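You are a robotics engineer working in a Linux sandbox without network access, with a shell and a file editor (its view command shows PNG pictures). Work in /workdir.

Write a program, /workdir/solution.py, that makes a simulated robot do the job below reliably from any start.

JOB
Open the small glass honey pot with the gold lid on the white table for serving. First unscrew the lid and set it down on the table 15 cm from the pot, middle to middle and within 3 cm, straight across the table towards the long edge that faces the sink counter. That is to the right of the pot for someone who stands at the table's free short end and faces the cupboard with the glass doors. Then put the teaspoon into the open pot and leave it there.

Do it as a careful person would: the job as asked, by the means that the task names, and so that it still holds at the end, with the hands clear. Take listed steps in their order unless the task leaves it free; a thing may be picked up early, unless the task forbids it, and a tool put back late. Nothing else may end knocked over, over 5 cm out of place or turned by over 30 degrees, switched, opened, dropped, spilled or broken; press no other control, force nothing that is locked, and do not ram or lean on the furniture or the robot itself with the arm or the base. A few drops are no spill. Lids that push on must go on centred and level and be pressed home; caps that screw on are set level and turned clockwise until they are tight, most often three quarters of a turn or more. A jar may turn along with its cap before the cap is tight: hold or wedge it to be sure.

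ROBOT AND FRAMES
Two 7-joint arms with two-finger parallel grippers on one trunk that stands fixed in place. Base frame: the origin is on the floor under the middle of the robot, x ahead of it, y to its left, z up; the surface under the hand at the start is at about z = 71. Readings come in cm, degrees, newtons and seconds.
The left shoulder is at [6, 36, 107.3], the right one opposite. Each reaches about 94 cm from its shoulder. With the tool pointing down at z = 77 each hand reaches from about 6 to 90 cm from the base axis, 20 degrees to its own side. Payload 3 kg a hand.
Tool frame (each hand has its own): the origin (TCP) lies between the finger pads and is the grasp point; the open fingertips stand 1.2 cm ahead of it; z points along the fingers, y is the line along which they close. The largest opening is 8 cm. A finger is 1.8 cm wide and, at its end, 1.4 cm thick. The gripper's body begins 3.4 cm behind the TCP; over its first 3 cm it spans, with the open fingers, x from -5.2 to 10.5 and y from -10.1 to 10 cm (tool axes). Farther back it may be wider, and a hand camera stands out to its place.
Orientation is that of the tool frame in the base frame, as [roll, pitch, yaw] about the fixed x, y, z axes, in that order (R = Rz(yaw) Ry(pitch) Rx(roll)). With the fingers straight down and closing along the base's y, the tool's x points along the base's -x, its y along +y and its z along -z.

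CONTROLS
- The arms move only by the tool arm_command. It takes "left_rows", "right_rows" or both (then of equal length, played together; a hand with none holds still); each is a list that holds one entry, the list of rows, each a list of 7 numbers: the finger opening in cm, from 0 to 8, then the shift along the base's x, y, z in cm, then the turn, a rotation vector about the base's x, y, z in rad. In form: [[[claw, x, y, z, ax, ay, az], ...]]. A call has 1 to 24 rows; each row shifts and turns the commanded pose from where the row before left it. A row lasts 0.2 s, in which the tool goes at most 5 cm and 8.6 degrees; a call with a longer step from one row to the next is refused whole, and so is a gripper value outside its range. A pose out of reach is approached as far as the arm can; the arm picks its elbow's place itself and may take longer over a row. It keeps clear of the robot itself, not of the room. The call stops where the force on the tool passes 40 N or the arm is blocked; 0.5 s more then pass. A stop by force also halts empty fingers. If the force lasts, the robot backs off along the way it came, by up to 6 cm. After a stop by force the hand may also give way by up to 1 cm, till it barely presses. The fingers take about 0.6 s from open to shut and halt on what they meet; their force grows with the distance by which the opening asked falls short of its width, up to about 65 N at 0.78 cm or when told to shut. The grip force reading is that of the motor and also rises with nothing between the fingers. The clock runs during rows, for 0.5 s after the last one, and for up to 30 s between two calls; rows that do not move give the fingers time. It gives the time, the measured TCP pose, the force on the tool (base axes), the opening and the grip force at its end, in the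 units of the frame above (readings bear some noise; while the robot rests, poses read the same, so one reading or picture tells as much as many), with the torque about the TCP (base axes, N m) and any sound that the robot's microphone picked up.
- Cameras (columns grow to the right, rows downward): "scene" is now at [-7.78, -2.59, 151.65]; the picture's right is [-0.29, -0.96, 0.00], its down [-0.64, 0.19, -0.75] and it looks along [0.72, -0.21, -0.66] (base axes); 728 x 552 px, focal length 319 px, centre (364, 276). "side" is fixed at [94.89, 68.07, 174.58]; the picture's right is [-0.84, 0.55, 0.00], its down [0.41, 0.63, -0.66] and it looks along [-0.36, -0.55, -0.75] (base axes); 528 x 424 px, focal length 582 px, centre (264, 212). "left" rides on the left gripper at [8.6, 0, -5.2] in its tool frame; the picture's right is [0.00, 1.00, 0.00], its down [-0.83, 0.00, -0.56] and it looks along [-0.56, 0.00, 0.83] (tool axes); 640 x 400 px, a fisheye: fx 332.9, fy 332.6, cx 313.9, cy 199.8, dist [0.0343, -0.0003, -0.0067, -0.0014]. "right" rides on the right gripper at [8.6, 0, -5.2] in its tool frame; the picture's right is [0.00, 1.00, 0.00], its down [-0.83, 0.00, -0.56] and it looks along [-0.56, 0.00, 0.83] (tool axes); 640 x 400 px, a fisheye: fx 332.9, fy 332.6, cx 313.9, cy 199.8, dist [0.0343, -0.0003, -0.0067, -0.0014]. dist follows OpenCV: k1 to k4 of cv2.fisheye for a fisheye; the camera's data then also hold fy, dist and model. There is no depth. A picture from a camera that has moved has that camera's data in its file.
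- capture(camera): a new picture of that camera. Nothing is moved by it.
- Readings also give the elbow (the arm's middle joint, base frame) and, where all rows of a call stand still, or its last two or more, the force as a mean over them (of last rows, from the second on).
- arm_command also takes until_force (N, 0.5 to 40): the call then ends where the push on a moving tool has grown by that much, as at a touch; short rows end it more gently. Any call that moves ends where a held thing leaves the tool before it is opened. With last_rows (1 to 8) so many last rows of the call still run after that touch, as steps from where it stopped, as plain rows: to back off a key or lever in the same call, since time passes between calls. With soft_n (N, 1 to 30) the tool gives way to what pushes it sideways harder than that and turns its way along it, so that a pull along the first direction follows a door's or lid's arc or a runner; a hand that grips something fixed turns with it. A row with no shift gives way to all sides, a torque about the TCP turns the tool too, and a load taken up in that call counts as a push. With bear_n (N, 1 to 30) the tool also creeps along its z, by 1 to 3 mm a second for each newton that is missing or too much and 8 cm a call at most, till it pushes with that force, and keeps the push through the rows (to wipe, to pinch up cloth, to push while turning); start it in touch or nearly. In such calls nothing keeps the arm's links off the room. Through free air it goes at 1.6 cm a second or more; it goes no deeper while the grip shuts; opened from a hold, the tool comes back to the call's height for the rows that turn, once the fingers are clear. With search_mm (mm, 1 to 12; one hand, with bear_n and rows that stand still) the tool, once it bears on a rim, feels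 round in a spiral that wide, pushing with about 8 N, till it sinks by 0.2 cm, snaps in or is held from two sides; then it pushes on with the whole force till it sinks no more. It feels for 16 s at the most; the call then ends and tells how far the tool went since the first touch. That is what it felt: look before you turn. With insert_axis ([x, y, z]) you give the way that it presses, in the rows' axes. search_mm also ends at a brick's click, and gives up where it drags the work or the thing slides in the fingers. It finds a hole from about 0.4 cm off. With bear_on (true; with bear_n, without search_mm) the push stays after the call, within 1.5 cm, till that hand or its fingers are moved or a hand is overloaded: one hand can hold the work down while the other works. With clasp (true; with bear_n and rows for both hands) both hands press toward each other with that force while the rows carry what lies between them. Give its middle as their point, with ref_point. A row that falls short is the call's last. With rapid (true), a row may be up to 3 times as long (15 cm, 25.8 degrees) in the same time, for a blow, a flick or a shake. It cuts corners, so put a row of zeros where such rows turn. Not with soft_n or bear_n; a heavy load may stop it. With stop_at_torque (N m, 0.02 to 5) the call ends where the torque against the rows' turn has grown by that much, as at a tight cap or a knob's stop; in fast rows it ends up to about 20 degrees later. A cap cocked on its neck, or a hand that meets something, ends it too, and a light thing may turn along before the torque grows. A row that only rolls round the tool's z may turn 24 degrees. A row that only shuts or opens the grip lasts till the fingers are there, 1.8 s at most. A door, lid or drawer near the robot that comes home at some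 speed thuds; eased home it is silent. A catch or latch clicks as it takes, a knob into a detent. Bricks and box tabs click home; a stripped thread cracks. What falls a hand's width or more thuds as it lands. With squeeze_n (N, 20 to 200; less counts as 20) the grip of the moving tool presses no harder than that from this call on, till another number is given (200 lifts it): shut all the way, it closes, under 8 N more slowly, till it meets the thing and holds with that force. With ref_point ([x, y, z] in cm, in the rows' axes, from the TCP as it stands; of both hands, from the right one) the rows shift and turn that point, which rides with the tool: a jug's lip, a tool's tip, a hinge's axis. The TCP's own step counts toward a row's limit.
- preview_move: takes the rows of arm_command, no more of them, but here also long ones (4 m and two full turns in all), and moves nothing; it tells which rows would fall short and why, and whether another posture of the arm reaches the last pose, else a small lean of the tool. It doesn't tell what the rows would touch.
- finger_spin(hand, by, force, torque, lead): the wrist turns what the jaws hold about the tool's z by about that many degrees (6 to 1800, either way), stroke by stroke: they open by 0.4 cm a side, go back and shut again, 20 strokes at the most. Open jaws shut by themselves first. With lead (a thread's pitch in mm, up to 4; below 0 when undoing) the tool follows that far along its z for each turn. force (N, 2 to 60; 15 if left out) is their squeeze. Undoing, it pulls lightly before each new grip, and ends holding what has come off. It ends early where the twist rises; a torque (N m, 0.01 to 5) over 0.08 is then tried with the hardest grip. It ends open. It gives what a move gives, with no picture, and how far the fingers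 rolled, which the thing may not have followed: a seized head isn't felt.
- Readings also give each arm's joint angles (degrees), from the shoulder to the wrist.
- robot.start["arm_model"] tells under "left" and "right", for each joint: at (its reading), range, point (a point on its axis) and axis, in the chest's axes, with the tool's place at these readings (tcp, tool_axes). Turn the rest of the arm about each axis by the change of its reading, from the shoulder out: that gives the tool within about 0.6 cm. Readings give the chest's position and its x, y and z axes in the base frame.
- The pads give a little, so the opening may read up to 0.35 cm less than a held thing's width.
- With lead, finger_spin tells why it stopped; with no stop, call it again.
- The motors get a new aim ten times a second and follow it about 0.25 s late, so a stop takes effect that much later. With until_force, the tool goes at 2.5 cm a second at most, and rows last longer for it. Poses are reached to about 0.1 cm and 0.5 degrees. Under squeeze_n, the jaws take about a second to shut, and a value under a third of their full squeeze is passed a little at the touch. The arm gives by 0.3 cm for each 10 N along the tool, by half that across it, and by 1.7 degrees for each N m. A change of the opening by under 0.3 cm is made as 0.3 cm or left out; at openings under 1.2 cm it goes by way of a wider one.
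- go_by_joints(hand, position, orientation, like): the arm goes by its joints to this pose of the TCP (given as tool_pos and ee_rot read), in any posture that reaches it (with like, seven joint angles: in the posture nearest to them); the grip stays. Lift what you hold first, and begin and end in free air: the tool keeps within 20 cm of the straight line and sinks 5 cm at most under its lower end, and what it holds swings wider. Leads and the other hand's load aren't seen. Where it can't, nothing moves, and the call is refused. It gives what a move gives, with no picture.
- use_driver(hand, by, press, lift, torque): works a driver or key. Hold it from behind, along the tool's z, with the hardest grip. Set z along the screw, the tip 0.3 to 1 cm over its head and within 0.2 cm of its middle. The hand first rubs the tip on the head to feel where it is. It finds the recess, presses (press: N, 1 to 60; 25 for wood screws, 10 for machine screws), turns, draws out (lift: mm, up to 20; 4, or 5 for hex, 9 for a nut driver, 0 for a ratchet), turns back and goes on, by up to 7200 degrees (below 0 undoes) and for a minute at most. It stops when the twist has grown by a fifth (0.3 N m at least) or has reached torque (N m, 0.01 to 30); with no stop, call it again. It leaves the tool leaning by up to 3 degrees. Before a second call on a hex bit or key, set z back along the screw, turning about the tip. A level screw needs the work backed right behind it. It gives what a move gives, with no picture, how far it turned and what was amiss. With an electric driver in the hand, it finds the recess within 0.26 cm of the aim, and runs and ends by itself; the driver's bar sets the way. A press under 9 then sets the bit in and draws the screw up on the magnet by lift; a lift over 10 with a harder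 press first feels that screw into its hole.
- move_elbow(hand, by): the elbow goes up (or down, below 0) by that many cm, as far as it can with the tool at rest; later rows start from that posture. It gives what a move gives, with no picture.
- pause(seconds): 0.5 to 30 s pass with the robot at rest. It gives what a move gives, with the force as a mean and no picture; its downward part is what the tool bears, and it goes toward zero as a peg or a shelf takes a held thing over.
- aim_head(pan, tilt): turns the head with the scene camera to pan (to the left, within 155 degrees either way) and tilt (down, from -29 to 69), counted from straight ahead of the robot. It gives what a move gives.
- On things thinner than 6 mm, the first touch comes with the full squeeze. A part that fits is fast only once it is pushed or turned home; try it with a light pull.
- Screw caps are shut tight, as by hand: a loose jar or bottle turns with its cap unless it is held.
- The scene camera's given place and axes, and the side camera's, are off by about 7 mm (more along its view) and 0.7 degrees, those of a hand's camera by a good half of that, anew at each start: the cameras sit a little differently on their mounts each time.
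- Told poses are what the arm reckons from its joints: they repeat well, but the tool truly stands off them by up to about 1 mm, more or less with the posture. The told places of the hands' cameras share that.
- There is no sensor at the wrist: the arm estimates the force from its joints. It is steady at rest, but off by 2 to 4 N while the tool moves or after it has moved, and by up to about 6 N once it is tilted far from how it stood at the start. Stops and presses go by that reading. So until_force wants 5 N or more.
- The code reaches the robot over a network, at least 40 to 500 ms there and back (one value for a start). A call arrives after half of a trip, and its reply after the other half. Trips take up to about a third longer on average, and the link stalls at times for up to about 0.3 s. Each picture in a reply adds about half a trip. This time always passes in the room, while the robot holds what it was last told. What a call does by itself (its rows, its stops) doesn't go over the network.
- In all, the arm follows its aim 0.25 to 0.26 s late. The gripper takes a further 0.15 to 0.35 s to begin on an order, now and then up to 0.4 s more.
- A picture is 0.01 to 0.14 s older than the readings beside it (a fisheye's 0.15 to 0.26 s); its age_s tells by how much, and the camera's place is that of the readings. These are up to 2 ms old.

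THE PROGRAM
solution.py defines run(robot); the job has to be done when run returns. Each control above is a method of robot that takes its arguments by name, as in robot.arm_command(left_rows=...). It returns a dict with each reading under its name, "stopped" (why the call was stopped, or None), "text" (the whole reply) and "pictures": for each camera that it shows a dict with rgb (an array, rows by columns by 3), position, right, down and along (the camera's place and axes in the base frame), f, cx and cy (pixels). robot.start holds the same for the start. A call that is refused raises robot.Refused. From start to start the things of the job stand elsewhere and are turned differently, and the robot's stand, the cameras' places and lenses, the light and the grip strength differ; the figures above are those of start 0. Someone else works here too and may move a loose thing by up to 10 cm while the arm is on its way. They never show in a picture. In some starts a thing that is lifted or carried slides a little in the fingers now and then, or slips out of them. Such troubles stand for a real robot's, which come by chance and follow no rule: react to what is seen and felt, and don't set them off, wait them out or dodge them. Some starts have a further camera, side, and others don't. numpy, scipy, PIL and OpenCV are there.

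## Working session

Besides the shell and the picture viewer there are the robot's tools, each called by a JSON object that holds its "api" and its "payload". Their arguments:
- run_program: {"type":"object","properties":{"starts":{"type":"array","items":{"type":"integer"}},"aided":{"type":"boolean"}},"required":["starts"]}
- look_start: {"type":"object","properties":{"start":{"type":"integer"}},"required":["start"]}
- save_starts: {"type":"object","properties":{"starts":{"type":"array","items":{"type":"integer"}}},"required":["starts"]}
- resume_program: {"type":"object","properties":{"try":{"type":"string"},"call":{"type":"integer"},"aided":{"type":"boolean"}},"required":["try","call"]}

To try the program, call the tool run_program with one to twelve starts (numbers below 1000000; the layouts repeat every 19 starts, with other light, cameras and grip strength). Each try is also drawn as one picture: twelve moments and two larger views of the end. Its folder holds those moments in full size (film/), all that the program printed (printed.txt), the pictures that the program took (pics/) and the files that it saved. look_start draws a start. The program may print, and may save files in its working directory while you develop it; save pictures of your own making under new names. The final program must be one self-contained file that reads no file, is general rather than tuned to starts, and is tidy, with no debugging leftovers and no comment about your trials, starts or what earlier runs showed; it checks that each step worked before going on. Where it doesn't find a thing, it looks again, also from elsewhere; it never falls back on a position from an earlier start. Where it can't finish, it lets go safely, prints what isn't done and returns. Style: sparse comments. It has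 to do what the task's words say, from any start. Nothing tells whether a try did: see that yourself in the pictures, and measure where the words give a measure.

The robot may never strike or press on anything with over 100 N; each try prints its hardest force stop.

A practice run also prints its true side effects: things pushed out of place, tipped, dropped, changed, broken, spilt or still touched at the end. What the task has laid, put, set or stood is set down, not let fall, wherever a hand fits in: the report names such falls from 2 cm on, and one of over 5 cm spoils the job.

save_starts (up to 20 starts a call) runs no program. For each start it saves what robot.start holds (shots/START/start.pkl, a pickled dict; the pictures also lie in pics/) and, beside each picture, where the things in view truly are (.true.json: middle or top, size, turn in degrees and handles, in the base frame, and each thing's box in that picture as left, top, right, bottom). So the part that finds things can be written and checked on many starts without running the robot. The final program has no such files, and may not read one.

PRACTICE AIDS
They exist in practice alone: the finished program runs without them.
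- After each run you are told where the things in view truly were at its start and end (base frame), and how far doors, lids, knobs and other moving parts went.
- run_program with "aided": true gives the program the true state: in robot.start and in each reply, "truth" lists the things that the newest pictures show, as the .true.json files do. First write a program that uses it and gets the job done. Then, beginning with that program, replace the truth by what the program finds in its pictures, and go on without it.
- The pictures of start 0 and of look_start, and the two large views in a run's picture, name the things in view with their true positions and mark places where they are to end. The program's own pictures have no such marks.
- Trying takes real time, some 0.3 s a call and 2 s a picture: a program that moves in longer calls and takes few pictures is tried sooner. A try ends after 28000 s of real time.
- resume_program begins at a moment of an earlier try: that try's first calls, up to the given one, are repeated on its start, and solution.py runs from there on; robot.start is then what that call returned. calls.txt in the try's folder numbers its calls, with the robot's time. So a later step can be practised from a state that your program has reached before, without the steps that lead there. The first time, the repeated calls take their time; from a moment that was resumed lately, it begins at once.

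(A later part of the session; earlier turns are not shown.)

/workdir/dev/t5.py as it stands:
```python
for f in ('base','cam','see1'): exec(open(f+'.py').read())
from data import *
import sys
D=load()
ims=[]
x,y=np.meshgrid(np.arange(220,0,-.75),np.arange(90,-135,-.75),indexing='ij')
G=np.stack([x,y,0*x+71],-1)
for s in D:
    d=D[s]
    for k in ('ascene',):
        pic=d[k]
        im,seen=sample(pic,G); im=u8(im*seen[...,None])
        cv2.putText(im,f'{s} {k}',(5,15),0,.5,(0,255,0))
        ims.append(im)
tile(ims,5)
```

```bash
cd /workdir/src; cat c2_table.py c3_spoon.py d0_grasp.py
```

```text
class Grid:
    """Square cells on a level plane, rows along x and columns along y."""

    def __init__(self, low, high, cell):
        self.low, self.cell = np.asarray(low, float)[:2], cell
        x, y = (np.arange(a, b, cell) for a, b in zip(self.low, high))
        self.xy = np.stack(np.meshgrid(x, y, indexing="ij"), -1)

    def at(self, z):
        return np.concatenate([self.xy, np.full_like(self.xy[..., :1], z)], -1)

    def read(self, image, pts):
        i = ((np.asarray(pts)[..., :2] - self.low) / self.cell).astype(np.float32)
        return cv2.remap(image.astype(np.float32), i[..., 1], i[..., 0], cv2.INTER_LINEAR)


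def top_view(pic, grid, z=TABLE):
    """Log colours on the grid, 0 for the bare table, and the cells that are in view."""
    view, seen = sample(pic, grid.at(z), balanced(pic))
    return np.log(view + 0.1) - math.log(1.1), seen


class Table:
    """The free short end and the two long edges, fitted to the steps in brightness around a point on it."""

    def __init__(self, pics, point):
        grid = Grid(point - 130, point + 130, 0.5)
        steps = np.zeros(grid.xy.shape, np.float32)
        for pic in pics:
            view, seen = top_view(pic, grid)
            light = blur(view.mean(2), 1.5)
            slope = np.stack(np.gradient(light), -1)
            valid = cv2.erode(seen.astype(np.uint8), disc(5)) * (cv2.dilate(light, disc(5)) > -0.4)
            steps += slope * (valid / np.sqrt((slope ** 2).sum(-1) + 0.03 ** 2))[..., None]
        steps = blur(steps, 1.5)
        a, r = np.meshgrid(np.arange(-80, 70), np.arange(-95, 96), indexing="ij")

        def fit(angle):
            along, right = heading(angle)[:2], heading(angle - 90)[:2]
            turned = grid.read(steps, point[:2] + a[..., None] * along + r[..., None] * right)
            end, side = np.cumsum(turned @ along, 1)[:80], np.cumsum(turned @ right, 0)
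            side = (side[70:150] - side[:80]) / 70
            best = (0.0,)
            for width in range(60, 96):
                i = np.arange(95 - width, 96)
                edges = (end[:, i + width] - end[:, i]) / width, side[:, i], -side[:, i + width]
                score = np.prod(np.maximum(edges, 0), 0) ** (1 / 3)
                j, k = np.unravel_index(score.argmax(), score.shape)
                best = max(best, (score[j, k], angle, a[j, 0], r[0, i[k]], width))
            return best

        coarse = max(fit(angle) for angle in range(-180, 180, 2))
        self.score, self.angle, end, left, self.width = max(fit(coarse[1] + d) for d in np.arange(-2, 2.1, 0.5))
        self.along, self.right = heading(self.angle), heading(self.angle - 90)
        self.corner = np.append(point[:2], 0) + end * self.along + left * self.right

    def margin(self, pts):
        """How far points lie inside the table's edges."""
        d = np.asarray(pts)[..., :2] - self.corner[:2]
        across = d @ self.right[:2]
        return np.minimum(d @ self.along[:2], np.minimum(across, self.width - across))


def clutter(pics, table, grid, known):
    """Where other things stand: two cameras agree on the bare top and on shadows, and
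    disagree where something hides it. known: upright cylinders (x, y, radius, top) to leave out."""
    on = table.margin(grid.xy) > 3
    views = []
    for pic in pics:
        view, seen = top_view(pic, grid)
        view = blur(view, 0.5 / grid.cell)
        bare = seen & on & (view.min(2) > -0.45)
        for sigma, limit in ((14, 0.2), (10, 0.1), (6, 0.06)):
            weight = bare.astype(np.float32)
            level = blur(view * weight[..., None], sigma / grid.cell) / (blur(weight, sigma / grid.cell)[..., None] + 1e-4)
            bare = seen & on & (np.abs(view - level).max(2) < limit)
        on = on & seen
        eye = pic["position"]
        for x, y, radius, top in known:
            for z in np.arange(top, TABLE - 1, -1):
                on &= gap(eye + (grid.at(TABLE) - eye) * (eye[2] - z) / (eye[2] - TABLE), (x, y)) > radius + 1.5
        views.append(view - level)
    a, b = views
    differ = np.abs(a - b).max(2)
    shadow = (np.maximum(a, b).max(2) < -0.1) & (np.maximum(np.ptp(a, axis=2), np.ptp(b, axis=2)) < 0.15)
    odd = (differ > max(0.04, 4 * np.percentile(differ[on], 20))) | (np.minimum(a, b).max(2) > 0.07)
    odd = (odd & on & ~ndimage.binary_dilation(shadow, disc(1.5 / grid.cell))).astype(np.uint8)
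    _, labels, stats, _ = cv2.connectedComponentsWithStats(cv2.morphologyEx(odd, cv2.MORPH_OPEN, disc(0.5 / grid.cell)))
    odd = (labels > 0) & (stats[labels, cv2.CC_STAT_AREA] * grid.cell ** 2 > 8)
    return cv2.morphologyEx(odd.astype(np.uint8), cv2.MORPH_CLOSE, disc(6 / grid.cell)) > 0


# The lying spoon from the handle's end to the bowl's tip: place along it, half width, height.
SPOON = np.array([[-7, 0, .12], [-6.85, .3, .12], [-6.4, .43, .13], [-5.6, .46, .17], [-4.8, .42, .24], [-4, .38, .32],
                  [-3, .33, .44], [-2, .28, .58], [-1, .24, .75], [0, .2, .92], [1, .19, 1.1], [2, .2, 1.25], [2.45, .45, 1.27],
                  [2.8, .9, 1.28], [3.3, 1.22, 1.29], [3.9, 1.42, 1.3], [4.5, 1.45, 1.3], [5.1, 1.37, 1.3], [5.7, 1.15, 1.3],
                  [6.3, .83, 1.3], [6.8, .42, 1.3], [7, 0, 1.3]])
SPOON_RING = np.concatenate([SPOON, SPOON[-2::-1] * [1, -1, 1]])
SPOON_POINTS, SPOON_WAYS = (SPOON_RING[1:] + SPOON_RING[:-1]) / 2, unit(np.diff(SPOON_RING, axis=0))


class Edges:
    """How well lines in space fall on a picture's edges."""

    def __init__(self, pic, spread=0.0):
        light = np.log(blur(balanced(pic), 0.6) + 0.15)
        gy, gx = np.gradient(light, axis=(0, 1))
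        field = np.stack([gy * gy - gx * gx, -2 * gx * gy, gx * gx + gy * gy], -1).mean(2)
        floor = max(8 * np.percentile(field[..., 2], 35), 0.025 ** 2)
        self.pic, self.field = pic, field / (field[..., 2:] + floor)
        if spread:
            self.field = blur(self.field, spread)

    def along(self, points, ways):
        """Near 1 where an edge runs the given way, near -1 where one crosses it, else 0."""
        shape = points.shape[:-1]
        points, ways = (np.broadcast_to(v, points.shape).reshape(-1, shape[-1], 3) for v in (points, ways))
        px = project(self.pic, points)
        u, v = np.moveaxis(project(self.pic, points + 0.05 * ways) - px, -1, 0)
        px = np.clip(px, -9, 5000).astype(np.float32)
        field = np.concatenate([cv2.remap(self.field, part, None, cv2.INTER_LINEAR) for part in np.array_split(px, len(px) // 30000 + 1)])
        return ((field[..., 0] * (u * u - v * v) + field[..., 1] * 2 * u * v) / (u * u + v * v + 1e-12)).reshape(shape)


def spoon_axes(yaw):
    return np.stack([heading(yaw), heading(yaw + 90), heading(yaw) * 0 + UP], -2)


def spoon_fit(edges, spoons, every=1):
    """Scores for rows of x, y, yaw. Handle and bowl both have to show, and the handle has to end."""
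    axes = spoon_axes(spoons[..., 2])
    origin = np.concatenate([spoons[..., :2], np.full_like(spoons[..., 2:], TABLE)], -1)[..., None, :]
    beyond = np.array([[u, v, 0.1] for u in (-8.5, -10) for v in (-0.4, 0.4)])
    points = np.concatenate([SPOON_POINTS[::every], beyond])
    ways = np.concatenate([SPOON_WAYS[::every], [[1, 0, 0]] * len(beyond)])
    score = edges.along(origin + points @ axes, ways @ axes)
    u = points[:, 0]
    handle = score[..., (u < 2) & (u > -8)].mean(-1) - 0.5 * np.maximum(score[..., u < -8].mean(-1), 0)
    bowl = score[..., u > 2].mean(-1)
    return (handle + bowl + np.minimum(handle, bowl)) / 3


def lattice(*spans):
    return np.stack(np.meshgrid(*[np.arange(-size, size + 1e-6, step) for size, step in spans], indexing="ij"), -1)


def spoon_near(pic, guess, reach, turn):
    """The best place for the spoon near a guess, and its score."""
    scale = pic["f"] / np.linalg.norm(np.append(guess[:2], TABLE) - pic["position"])
    rough = guess + lattice((reach, 0.3), (reach, 0.3), (turn, 3.0)).reshape(-1, 3)
    rough = rough[np.argsort(-spoon_fit(Edges(pic, 0.15 * scale), rough))[:60]]
    fine = (rough[:, None] + lattice((0.1, 0.1), (0.1, 0.1), (1.0, 1.0)).reshape(-1, 3)).reshape(-1, 3)
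    score = spoon_fit(Edges(pic), fine)
    return fine[score.argmax()], score.max()


def spoons_in(pics, table):
    """Likely places of the spoon on the table, as (score, [x, y, yaw]), best first."""
    grid = Grid((30, -60), (112, 60), 0.3)
    edges = [Edges(pic, 1.0) for pic in pics]
    marks = []
    for e in edges:
        field, seen = sample(e.pic, grid.at(TABLE + 1.2), e.field)
        field = blur(field * seen[..., None], 1 / grid.cell)
        busy = field[..., 2] - np.hypot(field[..., 0], field[..., 1])
        marks.append(cv2.dilate(busy - blur(busy, 3 / grid.cell), disc(2)))
    marks = blur(np.mean(marks, 0), 2) * (table.margin(grid.xy) > -3)
    tops = np.argwhere((marks == cv2.dilate(marks, disc(2 / grid.cell))) & (marks > 0.03))
    found = []
    for top in tops[np.argsort(-marks[tuple(tops.T)])[:25]]:
        spoons = lattice((2.1, 0.35), (2.1, 0.35), (180, 4.0))
        spoons[..., :2] += grid.xy[tuple(top)] - 4.6 * heading(spoons[..., 2])[..., :2]
        scores = [spoon_fit(e, spoons, 2) for e in edges]
        slack = [(3, 3, 1) if "dist" in pic else (7, 7, 1) for pic in pics]
        total = np.mean([0.8 * ndimage.maximum_filter(s, size) + 0.2 * s for s, size in zip(scores, slack)], 0)
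        found.append((total.max(), spoons.reshape(-1, 3)[total.argmax()], marks[tuple(top)], len(found)))
    return sorted(found, key=lambda f: -f[0])


HOLD_Z, HOLD_LEAN, HOLD_SHORT, STROKE = TABLE + 5.5, 86.0, 0.3, 60.0
HANDLE, TAKE_LEAN = -3.6, 35.0


def tip_drop(lean):
    """How far the fingertips' lowest corner lies under the TCP."""
    return 1.2 * np.cos(np.radians(lean)) + 0.9 * np.abs(np.sin(np.radians(lean)))


def spoon_grasp(spoon, u, turn, lean):
    """The pose with the fingertips on the table, on both sides of the lying spoon at u along it."""
    azimuth = spoon[..., 2] + turn
    back = 1.2 * np.sin(np.radians(lean)) - 0.9 * np.cos(np.radians(lean)) * np.sign(lean)
    xy = spoon[..., :2] + (np.asarray(u)[..., None] * heading(spoon[..., 2]) - np.asarray(back)[..., None] * heading(azimuth))[..., :2]
    return pose(xy, TABLE + tip_drop(lean), azimuth, lean)


def spoon_opening(u, skew):
    return 2.6 + 2.2 * (u > 2) + 2.2 * np.tan(np.radians(np.abs(skew)))


def held_point(points, slide=0.0, droop=0.0):
    """Points of the spoon in the tool's axes when it is held by the handle, and has slid out and drooped so much."""
    points, angle = np.asarray(points, float), np.radians(TAKE_LEAN + np.asarray(droop))
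    u, v, h = points[..., 0] - HANDLE + slide, points[..., 1], points[..., 2]
    return np.stack(np.broadcast_arrays(-0.9 + u * np.cos(angle) + h * np.sin(angle), -v, 1.2 + u * np.sin(angle) - h * np.cos(angle)), -1)
```

```bash
cd /workdir/src; cat d_plan.py
```

```text
# Spheres (x, y, z, radius) in the tool's axes: slab, motor, camera and its strut, flange.
HAND = np.array([[x, y, z, 2.0] for x, z in ((0, -5.5), (-0.8, -8.3), (0.8, -8.3)) for y in np.linspace(-8.3, 8.3, 7)]
                + [[-3.4, 0, -6.3, 1.9], [9.2, 0, -6.7, 2.1], [5.5, 0, -8.5, 1.3], [0, 0, -13, 4.5], [0, 0, -17.5, 4.5]])
CLUTTER_TOP, STAGE_Z = TABLE + 13, TABLE + 30
REST = {"left": pose((40, 44), 106, 180), "right": pose((40, -44), 106, 180)}
Plan = namedtuple("Plan", "cost side path joints index")


def fingers(opening):
    y = np.asarray(opening, float)[..., None] / 2
    y = np.array([-1, 1] * 2) * (y + [0.7, 0.7, 1.4, 1.4])
    return np.stack(np.broadcast_arrays(0.0, y, [0.4, 0.4, -2, -2], [0.9, 0.9, 1.3, 1.3]), -1)


def joined(*parts):
    lead = np.broadcast_shapes(*[np.shape(part)[:-2] for part in parts])
    return np.concatenate([np.broadcast_to(part, lead + np.shape(part)[-2:]) for part in parts], -2)


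def placed(spheres, p, R):
    centres = p[..., None, :] + spheres[..., :3] @ np.swapaxes(R, -1, -2)
    return np.concatenate([centres, np.broadcast_to(spheres[..., 3:], centres.shape[:-1] + (1,))], -1)


def links(points):
    """Spheres along the forearm, from an arm's joint points."""
    elbow, wrist, flange = points[..., 3:4, :], points[..., 4:5, :], points[..., 6:7, :]
    centres = np.concatenate([elbow + (wrist - elbow) * np.linspace(0, 1, 6)[:, None], (wrist + flange) / 2, flange], -2)
    return np.concatenate([centres, np.broadcast_to(np.array([5.8] * 6 + [5.3, 4.6])[:, None], centres[..., :1].shape)], -1)


def body(arm, q):
    p, R, points, _ = arm.fk(q)
    return joined(placed(HAND, p, R), links(points))[0]


def finely(paths, step=5.0, turn=20.0):
    parts = [paths[..., :1, :]]
    for k in range(paths.shape[-2] - 1):
        a, b = paths[..., k:k + 1, :], paths[..., k + 1:k + 2, :]
        n = math.ceil(max(np.linalg.norm((b - a)[..., :3], axis=-1).max() / step, np.linalg.norm((b - a)[..., 3:], axis=-1).max() / turn, 1))
        parts.append(a + (b - a) * np.arange(1, n + 1)[:, None] / n)
    return np.concatenate(parts, -2)


def crowding(clearance, wanted):
    return 3 * np.clip(1 - clearance / wanted, 0, 1) ** 2 + 20 * (clearance < 0.1) + 5 * np.maximum(-clearance, 0)


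def beside(across, above):
    """Distance from an upright prism, given those from its side and from its top."""
    return np.hypot(np.maximum(across, 0), np.maximum(above, 0)) + np.minimum(np.maximum(across, above), 0)


def pot_shape(pot):
    return [(*pot[:2], POT_R, TABLE + LID_TOP)]


def lid_shape(lid):
    return [(*lid[:2], LID_R, TABLE + LID_H)]


def spoon_shape(spoon):
    return [(*(spoon[:2] + u * heading(spoon[2])[:2]), r, TABLE + h)
            for u, r, h in ((-6, 0.9, 0.3), (-3.5, 0.9, 0.5), (-1, 0.9, 0.9), (1.5, 0.9, 1.3), (3.8, 1.5, 1.4), (5.6, 1.5, 1.4))]


class Planner:
    def __init__(self, arms, table, grid, taken):
        self.arms, self.table, self.grid = arms, table, grid
        self.free = (ndimage.distance_transform_edt(~taken) if taken.any() else np.full(taken.shape, 200.0)) * grid.cell - 2.5
        seed = np.radians([[0, -20, 0, 140, 0, 55, 0]])
        self.rest = {s: arm.ik(REST[s][:3], axes_of(REST[s]), seed, 30)[0][0] for s, arm in arms.items()}

    def room(self, pts):
        """How far points are from the clutter, seen from above."""
        i = np.clip(np.rint((pts[..., :2] - self.grid.low) / self.grid.cell).astype(int), 0, np.array(self.free.shape) - 1)
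        return self.free[i[..., 0], i[..., 1]]

    def nearness(self, spheres, things, tcp):
        """Cost of passing the clutter and the things; one that the TCP is right over is being worked on."""
        z, radius = spheres[..., 2], spheres[..., 3]
        cost = crowding((beside(self.room(spheres), z - CLUTTER_TOP) - radius).min((1, 2)) + 1, 4)
        clear = np.full(len(spheres), 99.0)
        for x, y, r, top in things:
            d = (beside(np.hypot(spheres[..., 0] - x, spheres[..., 1] - y) - r, z - top) - radius).min(2)
            clear = np.minimum(clear, np.where((gap(tcp, (x, y)) < 2) & (top > TABLE + 5), 99, d).min(1))
        return cost + crowding(clear, 2.5)

    def plans(self, paths, cost, things, front, sides=SIDES, other=None, most=250):
        """The paths (n, key poses, 5) that an arm can follow, best first. front: spheres for the
        fingers and what they hold. other: spheres of the other arm, if it isn't at rest."""
        fine = finely(paths, 6.0, 25.0)
        p, R = fine[..., :3], axes_of(fine)
        front = np.broadcast_to(front, (len(paths),) + front.shape[-2:])
        found = []
        for side in sides:
            arm, z = self.arms[side], R[..., 2]
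            out = p - 20.7 * z - arm.shoulder
            along = (out * z).sum(-1)
            stretch = np.hypot(along, np.linalg.norm(out - along[..., None] * z, axis=-1) - 8.8).max(1)
            rough = cost + (np.maximum(stretch - 66, 0) / 3) ** 2
            keep = np.flatnonzero(stretch < 71.5)
            keep = keep[np.argsort(rough[keep])[:20 * most]]
            if not len(keep):
                continue
            spheres = placed(joined(HAND, front[keep])[:, None], p[keep], R[keep])
            lowest = (spheres[..., :len(HAND), 2] - spheres[..., :len(HAND), 3]).min((1, 2))
            extra = self.nearness(spheres, things, p[keep]) + 50 * (lowest < TABLE + 0.2)
            best = np.argsort(rough[keep] + extra)[:most]
            keep, extra, spheres = keep[best], extra[best], spheres[best]
            strain, joints, points = self.follow(arm, p[keep], R[keep])
            forearm = links(points)
            extra += strain + self.nearness(forearm, things, p[keep] + 99) + crowding((forearm[..., 2] - forearm[..., 3]).min((1, 2)) - TABLE, 2)
            them = body(self.arms[OTHER[side]], self.rest[OTHER[side]]) if other is None else other
            for i in np.flatnonzero(cost[keep] + extra < 60):
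                mine = joined(spheres[i, :, :len(HAND)], forearm[i]).reshape(-1, 4)
                apart = (cdist(mine[:, :3], them[:, :3]) - mine[:, 3:] - them[:, 3]).min()
                found.append(Plan(cost[keep[i]] + extra[i] + crowding(apart, 2.5), side, paths[keep[i]], joints[i], keep[i]))
        return sorted(found, key=lambda plan: plan.cost)

    @staticmethod
    def follow(arm, p, R):
        """Tracks each path with three postures of the wrist and keeps the one with the least strain."""
        n, count = p.shape[:2]
        q = np.radians(np.tile([[0, 25, 0, 105, 0, 55, 0], [0, 40, 0, 100, 130, 55, 0], [0, 40, 0, 100, -130, 55, 0]], (n, 1)))
        p, R = np.repeat(p, 3, 0), np.repeat(R, 3, 0)
        q[:, 0] = arm.axis[0, 2] * np.radians(bearing(p[:, 0] - 20 * R[:, 0, :, 2] - arm.shoulder))
        Q = arm.fk(q)[1]
        q[:, 6] = np.sign(arm.axis[6] @ arm.R0[:, 2]) * np.radians(bearing(np.einsum("nij,ni->nj", Q, R[:, 0, :, 0])))
        track, points, fine = [], [], np.ones(3 * n, bool)
        for k in range(count):
            q, there, pts = arm.ik(p[:, k], R[:, k], q, 3 if k else 14)
            fine &= there
            track.append(q)
            points.append(pts)
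        track, points = np.stack(track, 1), np.stack(points, 1)
        middle = (track[..., 6].max(1) + track[..., 6].min(1) - arm.low[6] - arm.high[6]) / 2
        track[..., 6] -= 2 * np.pi * np.rint(middle / (2 * np.pi))[:, None]
        margin = np.degrees(np.minimum(track - arm.low, arm.high - track).min(1))
        low, high = np.degrees(track.min(1)), np.degrees(np.abs(track).max(1))
        strain = ((np.maximum(20 - margin, 0) / 10) ** 2).sum(1) + (np.maximum(48 - low[:, 3], 0) / 8) ** 2
        strain += (np.maximum(15 - low[:, 5], 0) / 20) ** 2 + (high[:, 2] / 40) ** 2
        strain += 99 * (~fine | (margin.min(1) < 3) | (np.abs(np.diff(track, axis=1)).max((1, 2)) > 1))
        best = 3 * np.arange(n) + strain.reshape(n, 3).argmin(1)
        return strain[best], track[best], points[best]

    def staged(self, *keys):
        """Paths through the key poses, begun high and near enough to swing in freely."""
        keys = np.broadcast_arrays(*keys)
        stage = keys[0].copy()
        stage[..., 2] = STAGE_Z
        stage[..., :2] *= np.minimum(1, 74 / gap(stage, (0, 0)))[..., None]
        return np.stack([stage, *keys], -2)

    def spots(self, near, things, space, step=5.0):
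        """Places on the table with so much space around them, nearest first."""
        xy = Grid((35, -45), (95, 45), step).xy.reshape(-1, 2)
        clear = np.min([self.table.margin(xy), self.room(xy)] + [gap(xy, t) - t[2] for t in things], 0)
        xy = xy[clear > space]
        return xy[np.argsort(gap(xy, near))]

    def opening(self, pot, goal, things):
        """Plans for the hand that holds the pot, where it stands or nearer, and the one that takes the lid off."""
        spots = self.spots(pot, things, 8)
        spots = spots[np.max([gap(spots, arm.shoulder) for arm in self.arms.values()], 0) < 76]
        pairs = []
        for work in [pot[:2], *spots[:40]]:
            way = gap(work, pot)
            if way and pairs and min(pair[0] for pair in pairs) < 4.5 + 0.12 * way:
                break
            first, turn = choices(np.arange(-120, 121, 15.0), np.arange(-60, 61, 15.0) if way else [0.0])
            at = lambda xy, back, z, azimuth: pose(xy - back * heading(azimuth)[:, :2], z, azimuth, HOLD_LEAN)
            paths = self.staged(at(pot[:2], 12, TABLE + 18, first), at(pot[:2], 9, HOLD_Z, first), at(pot[:2], HOLD_SHORT, HOLD_Z, first),
                                at(work, HOLD_SHORT, HOLD_Z, first + turn))
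            front = joined(fingers(8), [[x, 0, HOLD_SHORT, POT_R] for x in (-4, 2)])
            tried = {}
            for hold in self.plans(paths, np.abs(turn) / 60 + (1.5 + 0.12 * way if way else 0), things, front, most=80):
                if hold.cost < 25 and len(tried) < 8 and tried.setdefault((hold.side, hold.path[-1, 3]), hold) is hold:
                    pairs += [(hold.cost + top.cost, hold, top) for top in self.unscrewing(hold, work, goal, things)[:1]]
        return sorted(pairs, key=lambda pair: pair[0])

    def unscrewing(self, hold, work, goal, things):
        ring = work + 14 * heading(np.arange(0, 360, 30))[:, :2]
        spots = np.concatenate([[goal[:2]], ring[(self.table.margin(ring) > 8) & (self.room(ring) > 6)]])
        way = finely(hold.path[2:], 2.0)
        swept = placed(joined(HAND, fingers(8), [[-4, 0, 0, POT_R]]), way[:, :3], axes_of(way)).reshape(-1, 4)
        clear = (beside(cdist(spots, swept[:, :2]) - LID_R, swept[:, 2] - TABLE - LID_H) - swept[:, 3]).min(1)
        for thing in things:
            clear = np.minimum(clear, gap(spots, thing) - thing[2] - LID_R)
        i, begin, lean, turn = choices(np.arange(len(spots)), [-45, -30, -15], [-25, 30], [-60, 0, 60])
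        azimuth = hold.path[-1, 3] + 180 * (lean > 0) + begin
        top, end = TABLE + LID_TOP + 0.05, azimuth + STROKE
        paths = self.staged(pose(work, top + 7, azimuth, lean), pose(work, top, azimuth, lean), pose(work, top, end, lean),
                            pose(work, top + 4, end, lean), pose(spots[i], top + 3, end + turn, lean),
                            pose(spots[i], TABLE + LID_H + 0.05, end + turn, lean))
        cost = 1.5 * (i > 0) + crowding(clear[i], 2.5) + np.abs(turn) / 200
        return self.plans(paths, cost, things + pot_shape(work), fingers(7), [OTHER[hold.side]],
                          body(self.arms[hold.side], hold.joints[-1]), 60)

    def lid_carry(self, lid, goal, things):
        azimuth, lean, turn, height = choices(np.arange(0, 360, 15.0), [-20, 0, 20, 35], [-45, 0, 45], [2.0, 12.0])
        z = TABLE + 0.1 + tip_drop(lean)
        paths = self.staged(pose(lid, z + 10, azimuth, lean), pose(lid, z, azimuth, lean), pose(lid, z + height, azimuth, lean),
                            pose(goal, z + height, azimuth + turn, lean), pose(goal, z, azimuth + turn, lean))
        cost = np.abs(turn) / 200 + height / 8 + np.abs(lean - 15) / 60
        return self.plans(paths, cost, things, joined(fingers(8), [[0, 0, 0.6, 2.6]]))

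    def standing(self, spoons, pot, things, before=None):
        """Plans that take a lying spoon by the handle, turn it upright and lower it into the pot."""
        rough = before is not None
        detours = np.concatenate([[[0, 0]], 11 * heading(np.arange(0, 360, 60))[:, :2]])
        i, turn, k, skew = choices(np.arange(len(spoons)), np.arange(-240, 241, 30.0 if rough else 15.0),
                                   [0] if rough else np.arange(7), [0] if rough else [-12, 0, 12])
        take = spoon_grasp(spoons[i], HANDLE, skew, TAKE_LEAN)
        end = pose(pot, 0, take[:, 3] + turn, TAKE_LEAN - 90)
        end = moved(end, np.append(pot[:2], TABLE + POT_FLOOR) - end[:, :3] - axes_of(end) @ held_point([5, 0, 0.9]) + UP * 2)
        via = pose((take[:, :2] + end[:, :2]) / 2 + detours[k], TABLE + 20, take[:, 3] + turn / 2, TAKE_LEAN - 45)
        paths = self.staged(moved(take, UP * 9), take, moved(take, UP * 4), via, moved(end, UP * (POT_H + 2)), end)
        fine = finely(paths[:, 3:6])
        middle = fine[..., :3] + axes_of(fine) @ held_point([1, 0, 1])
        cost = np.abs(turn) / 150 + np.abs(skew) / 10 + 0.2 * (k > 0) + (np.clip(1 - self.table.margin(middle) / 16, 0, 2) ** 2).mean(1) * 4
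        front = joined(fingers(2.6), [[*held_point([u, 0, 1]), r] for u, r in ((-6, 0.6), (0, 0.6), (3.5, 1.3), (5.8, 1.3))])
        return [plan._replace(index=i[plan.index]) for plan in self.plans(paths, cost + (before[i] if rough else 0), things, front, most=500)]

    def shifting(self, spoon, pot, things):
        """Plans that lay the spoon down where it can be taken by the handle, with the cost of that."""
        spots = self.spots(spoon, things, 8, 6.0)
        spots = spots[(np.min([gap(spots, arm.shoulder) for arm in self.arms.values()], 0) < 82) & (self.table.margin(spots) > 10)][:16]
        i, yaw = choices(np.arange(len(spots)), np.arange(0, 360, 30.0))
        targets = np.column_stack([spots[i], yaw])
        later = {}
        for plan in self.standing(targets, pot, things, gap(targets, spoon) / 15) if len(targets) else []:
            later.setdefault(plan.index, plan.cost)
        later = np.array(list(later.items())[:30]).reshape(-1, 2)
        u, facing, skew, lean = choices([-5.6, HANDLE, -1.5, 0.8, 4.5], [0, 180], [-45, -30, -15, 0, 15, 30, 45], [-20, 0, 20, 35, 48])
        takes = spoon_grasp(spoon, u, facing + skew, lean)
        axis = spoon[2] + skew
        lying = np.array([-6.3, -3, 0, 3.5, 5.8]) - u[:, None]
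        held = (spoon[:2] + u[:, None] * heading(spoon[2])[:2])[:, None] + lying[..., None] * heading(axis)[:, None, :2]
        held = (np.concatenate([held, np.full_like(held[..., :1], TABLE + 1)], -1) - takes[:, None, :3]) @ axes_of(takes)
        front = joined(fingers(spoon_opening(u, skew)), np.concatenate([held, np.ones_like(held[..., :1])], -1))
        effort = (skew / 28) ** 2 + 1.0 * (u > 3) + 1.0 * (u < -5) + 0.4 * (u < -3)
        grasps = self.plans(self.staged(moved(takes, UP * 9), takes), effort, things, front, most=150)[:14]
        if not grasps or not len(later):
            return []
        g, t, spin, aside = choices([plan.index for plan in grasps], np.arange(len(later)), [0, 1], [0, -9, 9, -16, 16, 0.01])
        height = np.where(aside == 0.01, 12.0, 2.2)
        target = targets[later[t, 0].astype(int)]
        turn = (target[:, 2] - axis[g]) % 360 - 360 * spin
        put = spoon_grasp(target, u[g], facing[g], lean[g])
        put[:, 3] = takes[g, 3] + turn
        middle = (takes[g, :2] + put[:, :2]) / 2 + aside[:, None] * heading(bearing(put - takes[g]) + 90)[:, :2]
        via = pose(middle, takes[g, 2] + height, takes[g, 3] + turn / 5, lean[g])
        lift = UP * height[:, None]
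        paths = self.staged(moved(takes[g], UP * 9), takes[g], moved(takes[g], lift), via, moved(put, lift), put)
        cost = 1.5 + effort[g] + later[t, 1] + np.abs(turn) / 150 + height / 6 + np.abs(aside) / 20
        cost += np.clip(1 - self.table.margin(middle) / 10, 0, 3) ** 2 * 4
        plans = self.plans(paths, cost, things, front[g], most=400)
        return [plan._replace(index=(u[g[plan.index]], skew[g[plan.index]])) for plan in plans]
```

```bash
cd /workdir; cat dev/base.py; cat src/tdata.py; cat src/t6.py; ls dev runs
```

```text
import math
import time
import numpy as np
import cv2
from scipy.optimize import least_squares
from scipy.spatial.transform import Rotation as Rot

UP = np.array([0.0, 0.0, 1.0])


def unit(v):
    v = np.asarray(v, float)
    return v / np.linalg.norm(v)


def heading(deg):
    return np.array([math.cos(math.radians(deg)), math.sin(math.radians(deg)), 0.0])


def tool_frame(azimuth, lean, flip=False):
    """Fingers lean from straight down towards the azimuth and close level. The camera
    is on the lower side, or with flip on the upper one."""
    h, a = heading(azimuth), math.radians(lean)
    z = h * math.sin(a) - UP * math.cos(a)
    y = np.cross(UP, h) * (-1 if flip else 1)
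    return np.column_stack([np.cross(y, z), y, z])


class Arm:
    def __init__(self, start, side):
        m = start["arm_model"][side]
        axes = np.array(start["chest axes"], float).T
        origin = np.array(start["chest position"], float)
        self.q0 = np.radians(m["at"])
        self.lim = np.radians(m["range"])
        self.point = np.array(m["point"], float) @ axes.T + origin
        self.axis = np.array([unit(a) for a in np.array(m["axis"], float) @ axes.T])
        self.tcp = axes @ np.array(m["tcp"], float) + origin
        self.R0 = Rot.from_matrix(axes @ np.array(m["tool_axes"], float).T).as_matrix()
        self.K = np.array([np.cross(np.eye(3), a) for a in self.axis])
        self.K2 = self.K @ self.K

    def fk(self, q):
        """q: (n, 7) radians. Gives TCP, tool axes, joint points and joint axes."""
        d = np.atleast_2d(q) - self.q0
        n = len(d)
        R, t = np.tile(np.eye(3), (n, 1, 1)), np.zeros((n, 3))
        pts, axs = np.empty((n, 7, 3)), np.empty((n, 7, 3))
        for j in range(7):
            pts[:, j] = R @ self.point[j] + t
            axs[:, j] = R @ self.axis[j]
            R = R @ (np.eye(3) + np.sin(d[:, j])[:, None, None] * self.K[j]
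                     + (1 - np.cos(d[:, j]))[:, None, None] * self.K2[j])
            t = pts[:, j] - R @ self.point[j]
        return R @ self.tcp + t, R @ self.R0, pts, axs

    def ik(self, p, R, seeds, margin=6.0, steps=60):
        q = np.array(np.atleast_2d(seeds), float)
        lo, hi = self.lim[:, 0] + math.radians(margin), self.lim[:, 1] - math.radians(margin)
        lo[3] = math.radians(34)
        q = np.clip(q, lo, hi)
        for _ in range(steps):
            P, Q, pts, axs = self.fk(q)
            err = np.concatenate([(p - P) / 30, Rot.from_matrix(R @ Q.transpose(0, 2, 1)).as_rotvec()], 1)
            size = np.linalg.norm(err, axis=1)
            if size.max() < 1e-3:
                break
            J = np.concatenate([np.cross(axs, P[:, None] - pts) / 30, axs], 2).transpose(0, 2, 1)
            for _ in range(2):
                dq = (J.transpose(0, 2, 1) @ np.linalg.solve(J @ J.transpose(0, 2, 1) + 0.003 * np.eye(6), err[..., None]))[..., 0]
                J = J * ~(((q <= lo) & (dq < 0)) | ((q >= hi) & (dq > 0)))[:, None, :]
            dq *= np.minimum(1, 0.4 / (np.abs(dq).max(1) + 1e-9))[:, None]
            q = np.clip(q + dq, lo, hi)
        return q, size < 4e-3


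class Bot:
    def __init__(self, robot):
        self.robot = robot
        self.now = dict(robot.start)
        self.arm = {s: Arm(robot.start, s) for s in ("left", "right")}
        self.claw = {s: float(np.clip(self.now[s + "_gripper_width"], 0, 8)) for s in self.arm}

    def call(self, name, **args):
        reply = getattr(self.robot, name)(**args)
        self.now.update(reply)
        return reply

    def pos(self, s):
        return np.array(self.now[s + "_tool_pos"], float)

    def rot(self, s):
        return Rot.from_euler("xyz", self.now[s + "_ee_rot"], degrees=True).as_matrix()

    def joints(self, s):
        return np.radians(self.now[s + "_joint angles"])

    def rows(self, s, p=None, R=None, step=4.0, turn=8.0):
        shift = np.zeros(3) if p is None else np.asarray(p, float) - self.pos(s)
        spin = np.zeros(3) if R is None else Rot.from_matrix(R @ self.rot(s).T).as_rotvec()
        n = max(1, math.ceil(np.linalg.norm(shift) / step), math.ceil(np.degrees(np.linalg.norm(spin)) / turn))
        return [[self.claw[s], *map(float, shift / n), *map(float, spin / n)]] * n

    def play(self, s, rows, **opts):
        for i in range(0, len(rows), 24):
            reply = self.call("arm_command", **{s + "_rows": [rows[i:i + 24]]}, **opts)
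            if reply["stopped"]:
                break
        return reply

    def move(self, s, p=None, R=None, step=4.0, turn=8.0, **opts):
        return self.play(s, self.rows(s, p, R, step, turn), **opts)

    def grip(self, s, width, **opts):
        self.claw[s] = float(width)
        return self.play(s, [[self.claw[s], 0, 0, 0, 0, 0, 0]], **opts)

    def swing(self, s, p, R, q=None):
        like = {} if q is None else {"like": [float(a) for a in np.degrees(q)]}
        return self.call("go_by_joints", hand=s, position=[float(a) for a in p],
                         orientation=[float(a) for a in Rot.from_matrix(R).as_euler("xyz", degrees=True)], **like)

    def picture(self, camera):
        return self.call("capture", camera=camera)["pictures"][camera]
import pickle, glob
def load():
    D={}
    for f in glob.glob('../runs/00[45]_start*/**/data.pkl',recursive=True):
        D[int(f.split('start')[1].split('/')[0])]=pickle.load(open(f,'rb'))
    return dict(sorted(D.items()))
def tile(ims,cols,out='../view/m.png'):
    import numpy as np, cv2
    ims=list(ims)
    while len(ims)%cols: ims.append(np.zeros_like(ims[0]))
    cv2.imwrite(out,np.vstack([np.hstack(ims[i:i+cols]) for i in range(0,len(ims),cols)]))
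def u8(im):
    import numpy as np
    return np.clip(im*(230/np.percentile(im,99)),0,255).astype(np.uint8)[...,::-1].copy()
def surveys():
    D={}
    for f in glob.glob('../runs/01[01]_start*/**/survey.pkl',recursive=True):
        D[int(f.split('start')[1].split('/')[0])]=pickle.load(open(f,'rb'))
    return dict(sorted(D.items()))
def lib(g,files=('a_base','b_cam','c_see','c2_table','c3_spoon','d0_grasp','d_plan','e_job')):
    import os
    for f in files:
        if os.path.exists(f+'.py'): exec(compile(open(f+'.py').read(),f+'.py','exec'),g)
    g['np'].set_printoptions(precision=2,suppress=True,linewidth=200)
    g['tpose']=lambda n,h:(g['np'].array(n[h+'_tool_pos']), g['Rot'].from_euler('xyz',n[h+'_ee_rot'],degrees=True).as_matrix())
def views(g,d):
    out=[]
    for h in ('left','right'):
        e=g['mount_error']([(d['start']['pictures'][h],*g['tpose'](d['start'],h)),(d[h],*g['tpose'](d['now'],h))])
        if e is None: print('mount fail',h); e=g['np'].zeros(6)
        out.append(g['shifted'](d[h],*g['tpose'](d['now'],h),e))
    return out+[d['scene']]
from tdata import *
import sys,time,os
lib(globals())
D=surveys()
cache=pickle.load(open('/tmp/tc.pkl','rb')) if os.path.exists('/tmp/tc.pkl') else {}
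def why(P,p,things):
    f=finely(p.path[None],6.,25.); sp=placed(HAND,f[...,:3],axes_of(f))
    q=np.degrees(p.joints)
    print('    clutter',P.nearness(sp,[],f[...,:3]),'things',P.nearness(sp,things,f[...,:3]),'min',np.round(q.min(0)),'max',np.round(q.max(0)),'lowest',(sp[...,2]-sp[...,3]).min().round(1)); print(np.round(p.path[1:],1).tolist())
def show(p): return f'{p.side} c {p.cost:.1f} q {np.round(np.degrees(p.joints[-1]))}'
for s,d in D.items():
    if sys.argv[2:] and str(s) not in sys.argv[2:]: continue
    pot=np.array(d['truth']['honey jar']['centre']); sp=d['truth']['teaspoon']; sp=np.array([*sp['centre'][:2],sp['yaw']])
    grid=Grid([20,-70],[140,60],.5)
    if s not in cache:
        pics=views(globals(),d); T=Table(pics,pot); cache[s]=(T.__dict__,clutter(pics[:2],T,grid,pot_shape(pot)+spoon_shape(sp)))
        pickle.dump(cache,open('/tmp/tc.pkl','wb'))
    T=Table.__new__(Table); T.__dict__.update(cache[s][0])
    P=Planner({h:Arm(d['start'],h) for h in SIDES},T,grid,cache[s][1])
    goal=pot+15*T.right
    t0=time.time()
    if 'o' in sys.argv[1]:
        pairs=P.opening(pot,goal,spoon_shape(sp))
        if pairs:
            c,h,t=pairs[0]
            print(s%19,f'open {c:.1f} t {time.time()-t0:.1f} way {gap(h.path[-1],h.path[-2]):.0f} az {h.path[-2,3]} {h.path[-1,3]}',show(h),'| top',t.path[1,3:],'goal' if gap(t.path[-1],goal)<.1 else 'temp',show(t))
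        else: print(s%19,'open NONE')
    if 's' in sys.argv[1]:
        th=pot_shape(pot)+lid_shape(goal)
        t0=time.time(); A=P.standing(sp[None],pot,th); t1=time.time()
        msg=f'{s%19} stand t {t1-t0:.1f} '+(show(A[0])+f' skew {A[0].path[2,3]-sp[2]:.0f} turn {A[0].path[-1,3]-A[0].path[2,3]:.0f}' if A else 'NONE')
        if not A or A[0].cost>5:
            B=P.shifting(sp,pot,th)
            msg+=f' | shift t {time.time()-t1:.1f} '+(show(B[0])+f' {np.array(B[0].index)} {B[0].path[2]} {B[0].path[-2]}' if B else 'NONE')
        print(msg)
        if 'w' in sys.argv[1]:
            if A: why(P,A[0],th)
            if (not A or A[0].cost>5) and B: why(P,B[0],th)
dev:
base.py
cam.py
data.py
exp1.py
exp2.py
exp3.py
exp4.py
exp5.py
exp6.py
fing_test.py
ik_test.py
ik_test2.py
mont.py
see1.py
t1.py
t2.py
t3.py
t4.py
t5.py

runs:
002_start0
003_start0
004_start19
004_start20
004_start21
004_start22
004_start23
004_start24
004_start25
004_start26
004_start27
004_start28
005_start29
005_start30
005_start31
005_start32
005_start33
005_start34
005_start35
005_start36
005_start37
006_start5
007_start100
007_start24
007_start43
007_start5
007_start62
007_start81
008_start119
008_start138
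008_start16
008_start23
008_start25
008_start35
008_start4
008_start6
009_start138
009_start24
009_start43
009_start5
009_start81
010_start38
010_start39
010_start40
010_start41
010_start42
010_start44
010_start45
010_start46
010_start47
010_start48
011_start49
011_start50
011_start51
011_start52
011_start53
011_start54
011_start55
011_start56
011_start63
```

```bash
cd /workdir; cat dev/exp3.py; echo ------; cat dev/exp5.py; echo -----; cat dev/exp6.py; echo ----; cat src/x_collect.py; cat dev/mont.py; cat src/t5.py src/t4.py
```

```text
import pickle

def run(robot):
    b = Bot(robot)
    out = {"start": robot.start}
    def both(pl, Rl, pr, Rr):
        b.move("right", pr, Rr); b.move("left", pl, Rl)
    b.move("left", [48, 25, 112])
    both([50, 15, 112], tool_frame(0, 0), [50, -15, 112], tool_frame(0, 0))
    for h in ("left", "right", "scene"):
        out["a" + h] = b.picture(h); out["truth" + h] = b.now["truth"]
    out["now_a"] = {k: v for k, v in b.now.items() if k != "pictures"}
    sp = [t for k in ("truthleft", "truthright") for t in out[k] if t["name"] == "teaspoon"][0]
    jar = [t for k in ("truthleft", "truthright") for t in out[k] if t["name"] == "lid"][0]
    for tag, t, dist in (("sp", sp, 24), ("lid", jar, 20)):
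        c = np.array(t["centre"])
        s = "left" if c[1] > 0 else "right"
        o = "right" if s == "left" else "left"
        sg = 1 if s == "left" else -1
        b.move(o, [45, -sg * 35, 108], tool_frame(0, 0))
        d = c[:2] - [6, 36 * sg]
        az = math.degrees(math.atan2(d[1], d[0]))
        back = max(6, np.linalg.norm(d) - 64)
        tilt = math.degrees(math.atan2(back, dist))
        R = tool_frame(az, max(-20, tilt - 25))
        cam = c - heading(az) * back + UP * dist
        b.move(s, cam - R @ [8.6, 0, -5.1], R)
        out[tag] = (s, b.picture(s), b.pos(s), b.rot(s))
        b.move(s, [50, sg * 20, 108], tool_frame(0, 0))
    out["spoon"], out["jar"] = sp, jar
    pickle.dump(out, open("data.pkl", "wb"))
------

def thing(b, name):
    for t in b.now.get("truth", []):
        if t["name"] == name and "centre" in t:
            return t

def run(robot):
    np.set_printoptions(precision=2, suppress=True)
    b = Bot(robot)
    s = "right"
    b.move("left", [50, 35, 105])
    first = True
    log = open("log.txt", "w")
    for lean, u, sq in ((35, -3.6, 200), (35, -3.6, 25), (0, 0.8, 200), (0, 0.8, 25), (35, -3.6, 25), (35, -3.6, 200)):
        t = thing(b, "teaspoon")
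        if not t: break
        c, az = np.array(t["centre"]), t["yaw"]
        if abs(az - 40) > 70 or c[2] < 70: break
        R = tool_frame(az, lean, True)
        g = c + heading(az) * u; g[2] = TABLE
        p = g - R @ [-0.9 if lean else 0, 0, 1.2]
        if first:
            q, ok = b.arm[s].ik(p + UP * 15, R, np.radians([[30, 20, 10, 110, 0, 50, -170]]))
            b.swing(s, p + UP * 15, R, q[0]); b.picture("scene")
            first = False
        b.claw[s] = 2.6
        b.move(s, p + UP * 4, R)
        b.move(s, p + UP * 0.4, R, step=1.5)
        b.move(s, p - UP * 0.8, R, step=0.1, until_force=6)
        p = b.pos(s)
        b.grip(s, 0, squeeze_n=sq)
        loc = lambda: b.rot(s).T @ (np.array(thing(b, "teaspoon")["centre"]) - b.pos(s))
        last, t0 = loc(), b.now["clock"]
        msg = f"lean {lean} sq {sq} g {b.now[s + '_gripper_force']} w {b.now[s + '_gripper_width']} t {t0}"
        home = np.array([57, -3, p[2]])
        Rh = tool_frame(45, lean, True)
        R2 = tool_frame(0, lean, True)
        for k, (pp, RR) in enumerate([(p + UP * 2, R), (p + UP * 6, R), (p + UP * 12, R), (home + UP * 18, Rh), (home + UP * 18, R2), (home + UP * 18, tool_frame(0, lean - 45, True)),
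                       (home + UP * 18, tool_frame(0, lean - 70, True)), (home + UP * 18, R2), (home + UP * 10, Rh), (home + UP * 1, Rh), (home + UP * 0.1, Rh)]):
            r = b.move(s, pp, RR)
            now = loc()
            if np.linalg.norm(now - last) > 0.2:
                msg += f" | {k} dt {b.now['clock'] - t0:.1f} d {now - last} w {b.now[s + '_gripper_width']} {'STOP' if r['stopped'] else ''} z {b.pos(s)[2]}"
            last = now
            if b.now[s + "_gripper_width"] < 0.1: break
        print(msg, file=log)
        b.grip(s, 2.6)
        b.move(s, b.pos(s) + UP * 6, R)
    log.close()
-----

def thing(b, name):
    for t in b.now.get("truth", []):
        if t["name"] == name and "centre" in t:
            return t

def run(robot):
    np.set_printoptions(precision=2, suppress=True)
    b = Bot(robot)
    s = "left"
    log = open("log.txt", "w")
    b.move("right", [45, -35, 105])
    c = np.array(thing(b, "lid")["centre"]); c[2] = 0
    az = -45
    R = tool_frame(az, 86, True)
    q, ok = b.arm[s].ik(c + UP * 98 - heading(az) * 8, R, np.radians([[10, 50, 10, 80, 135, 55, 10]]))
    b.swing(s, c + UP * 98 - heading(az) * 8, R, q[0]); b.picture("scene")
    holding = False
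    for k in range(10):
        if not holding:
            t = thing(b, "honey jar")
            if t["tilt"] > 10: break
            c = np.array(t["centre"]); c[2] = 76.5
            b.claw[s] = 8
            b.move(s, c - heading(az) * 7.5, R, step=2)
            c = np.array(thing(b, "honey jar")["centre"]); c[2] = 76.5
            b.move(s, c - heading(az) * 7.5, R, step=2)
            b.move(s, c - heading(az) * 0.3, R, step=1.5)
            print("grip", b.grip(s, 0)["stopped"], b.now[s + "_gripper_width"], b.pos(s), b.now[s + "_joint angles"], file=log)
            b.move(s, b.pos(s) + UP * 0.4)
            holding = True
        goal, az = ([68, -4, 76.9], -70) if k % 2 == 0 else ([84, 0, 76.9], -45)
        R = tool_frame(az, 86, True)
        t0 = b.now["clock"]
        r = b.move(s, goal, R, step=1.6)
        t = thing(b, "honey jar")
        print(k, round(b.now["clock"] - t0, 1), r["stopped"] and r["stopped"][:70], b.pos(s), b.now[s + "_gripper_width"], b.now[s + "_contact_force"], t["centre"], t["yaw"], t["tilt"], b.rot(s).T @ (t["centre"] - b.pos(s)), file=log)
        if b.now[s + "_gripper_width"] < 6.5 or r["stopped"]:
            holding = False
            b.grip(s, 8)
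            b.move(s, b.pos(s) - b.rot(s)[:, 2] * 5)
    log.close()
----

def run(robot):
    import pickle
    now = dict(robot.start)
    rows = {}
    for s, sg in (("left", 1), ("right", -1)):
        t = pose([52, 17 * sg], 110, 180, -12)
        R = Rot.from_euler("xyz", now[s + "_ee_rot"], degrees=True).as_matrix()
        d = np.r_[t[:3] - now[s + "_tool_pos"], Rot.from_matrix(axes_of(t) @ R.T).as_rotvec()]
        rows[s + "_rows"] = [[[8.0, *map(float, d / 8)]] * 8]
    now.update(robot.arm_command(**rows))
    print(now["stopped"])
    now.update(robot.aim_head(pan=-5, tilt=48))
    D = {"start": dict(robot.start)}
    truth = {}
    for c in ("left", "right", "scene"):
        r = robot.capture(camera=c)
        now.update(r)
        D[c] = r["pictures"][c]
        for t in r["truth"]:
            truth[t["name"] + ("_top" if "top" in t else "") + (str(t["centre"]) if "cup" in t["name"] else "")] = t
    D["now"] = {k: v for k, v in now.items() if k != "pictures"}
    D["truth"] = truth
    pickle.dump(D, open("survey.pkl", "wb"))
import sys, cv2, numpy as np
out, cols, scale = sys.argv[1], int(sys.argv[2]), float(sys.argv[3])
ims=[]
for f in sys.argv[4:]:
    im=cv2.imread(f)
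    if ims: im=cv2.resize(im,ims[0].shape[1::-1],interpolation=cv2.INTER_AREA if im.shape[1]>ims[0].shape[1] else cv2.INTER_CUBIC)
    else: im=cv2.resize(im,None,fx=scale,fy=scale,interpolation=cv2.INTER_CUBIC if scale>1 else cv2.INTER_AREA)
    im=np.clip(im*(235/np.percentile(im,99.5)),0,255).astype(np.uint8)
    cv2.putText(im,'/'.join(f.split('/')[-3::2]),(5,15),0,0.5,(0,255,0),1)
    ims.append(im)
while len(ims)%cols: ims.append(np.zeros_like(ims[0]))
cv2.imwrite(out,np.vstack([np.hstack(ims[i:i+cols]) for i in range(0,len(ims),cols)]))
from tdata import *
import sys,time
lib(globals())
A=[]
for s,d in surveys().items():
    if str(s) in sys.argv[1:]: A.append((s,views(globals(),d),d['truth']['teaspoon']))
for s,d in load().items():
    if str(s) in sys.argv[1:]: A.append((s,views(globals(),dict(start=d['start'],left=d['aleft'],right=d['aright'],scene=d['ascene'],now=d['now_a'])),d['spoon']))
ims=[]
for s,pics,sp in A:
    c=np.array(sp['centre']); grid=Grid(c-12,c+12,.1)
    for pic in pics:
        v,_=top_view(pic,grid,72)
        ims.append(u8(np.exp(v))[::-1,::-1][:240,:240])
tile(ims,6)
from tdata import *
import sys,time
lib(globals())
A=[]
for s,d in surveys().items(): A.append((s,views(globals(),d),d['truth']['honey jar'],d['truth']['teaspoon'],None))
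for s,d in load().items():
    pics=views(globals(),dict(start=d['start'],left=d['aleft'],right=d['aright'],scene=d['ascene'],now=d['now_a']))
    h,pic,p,R=d['sp']
    e=mount_error([(d['start']['pictures'][h],*tpose(d['start'],h)),(d['a'+h],*tpose(d['now_a'],h))])
    A.append((s,pics,d['jar'],d['spoon'],shifted(pic,p,R,e)))
for s,pics,jar,sp,close in A:
    if sys.argv[1:] and str(s) not in sys.argv[1:]: continue
    T=Table(pics,np.array(jar['centre'])); true=np.array([*sp['centre'][:2],sp['yaw']])
    err=lambda v:np.r_[v[:2]-true[:2],wrap(v[2]-true[2])]
    def rep(F):
        good=[i for i,f in enumerate(F) if gap(f[1],true)<2.5 and abs(err(f[1])[2])<15]
        bad=[f for i,f in enumerate(F) if i not in good]
        g=F[good[0]] if good else (0,true,0,0)
        return f'rank {good[:1]} {g[0]:.2f} m {g[2]:.2f} #{g[3]} {err(g[1])} other {bad[0][0]:.2f} m {bad[0][2]:.2f} {np.round(bad[0][1])}'
    msg=f'{s} '+rep(spoons_in(pics,T))
    if close:
        F=spoons_in([close],T)[:5]; F=sorted([(*spoon_near(close,f[1],.6,6)[::-1],*f[2:]) for f in F],key=lambda f:-f[0])
        msg+=' | '+rep(F)
    print(msg)
```

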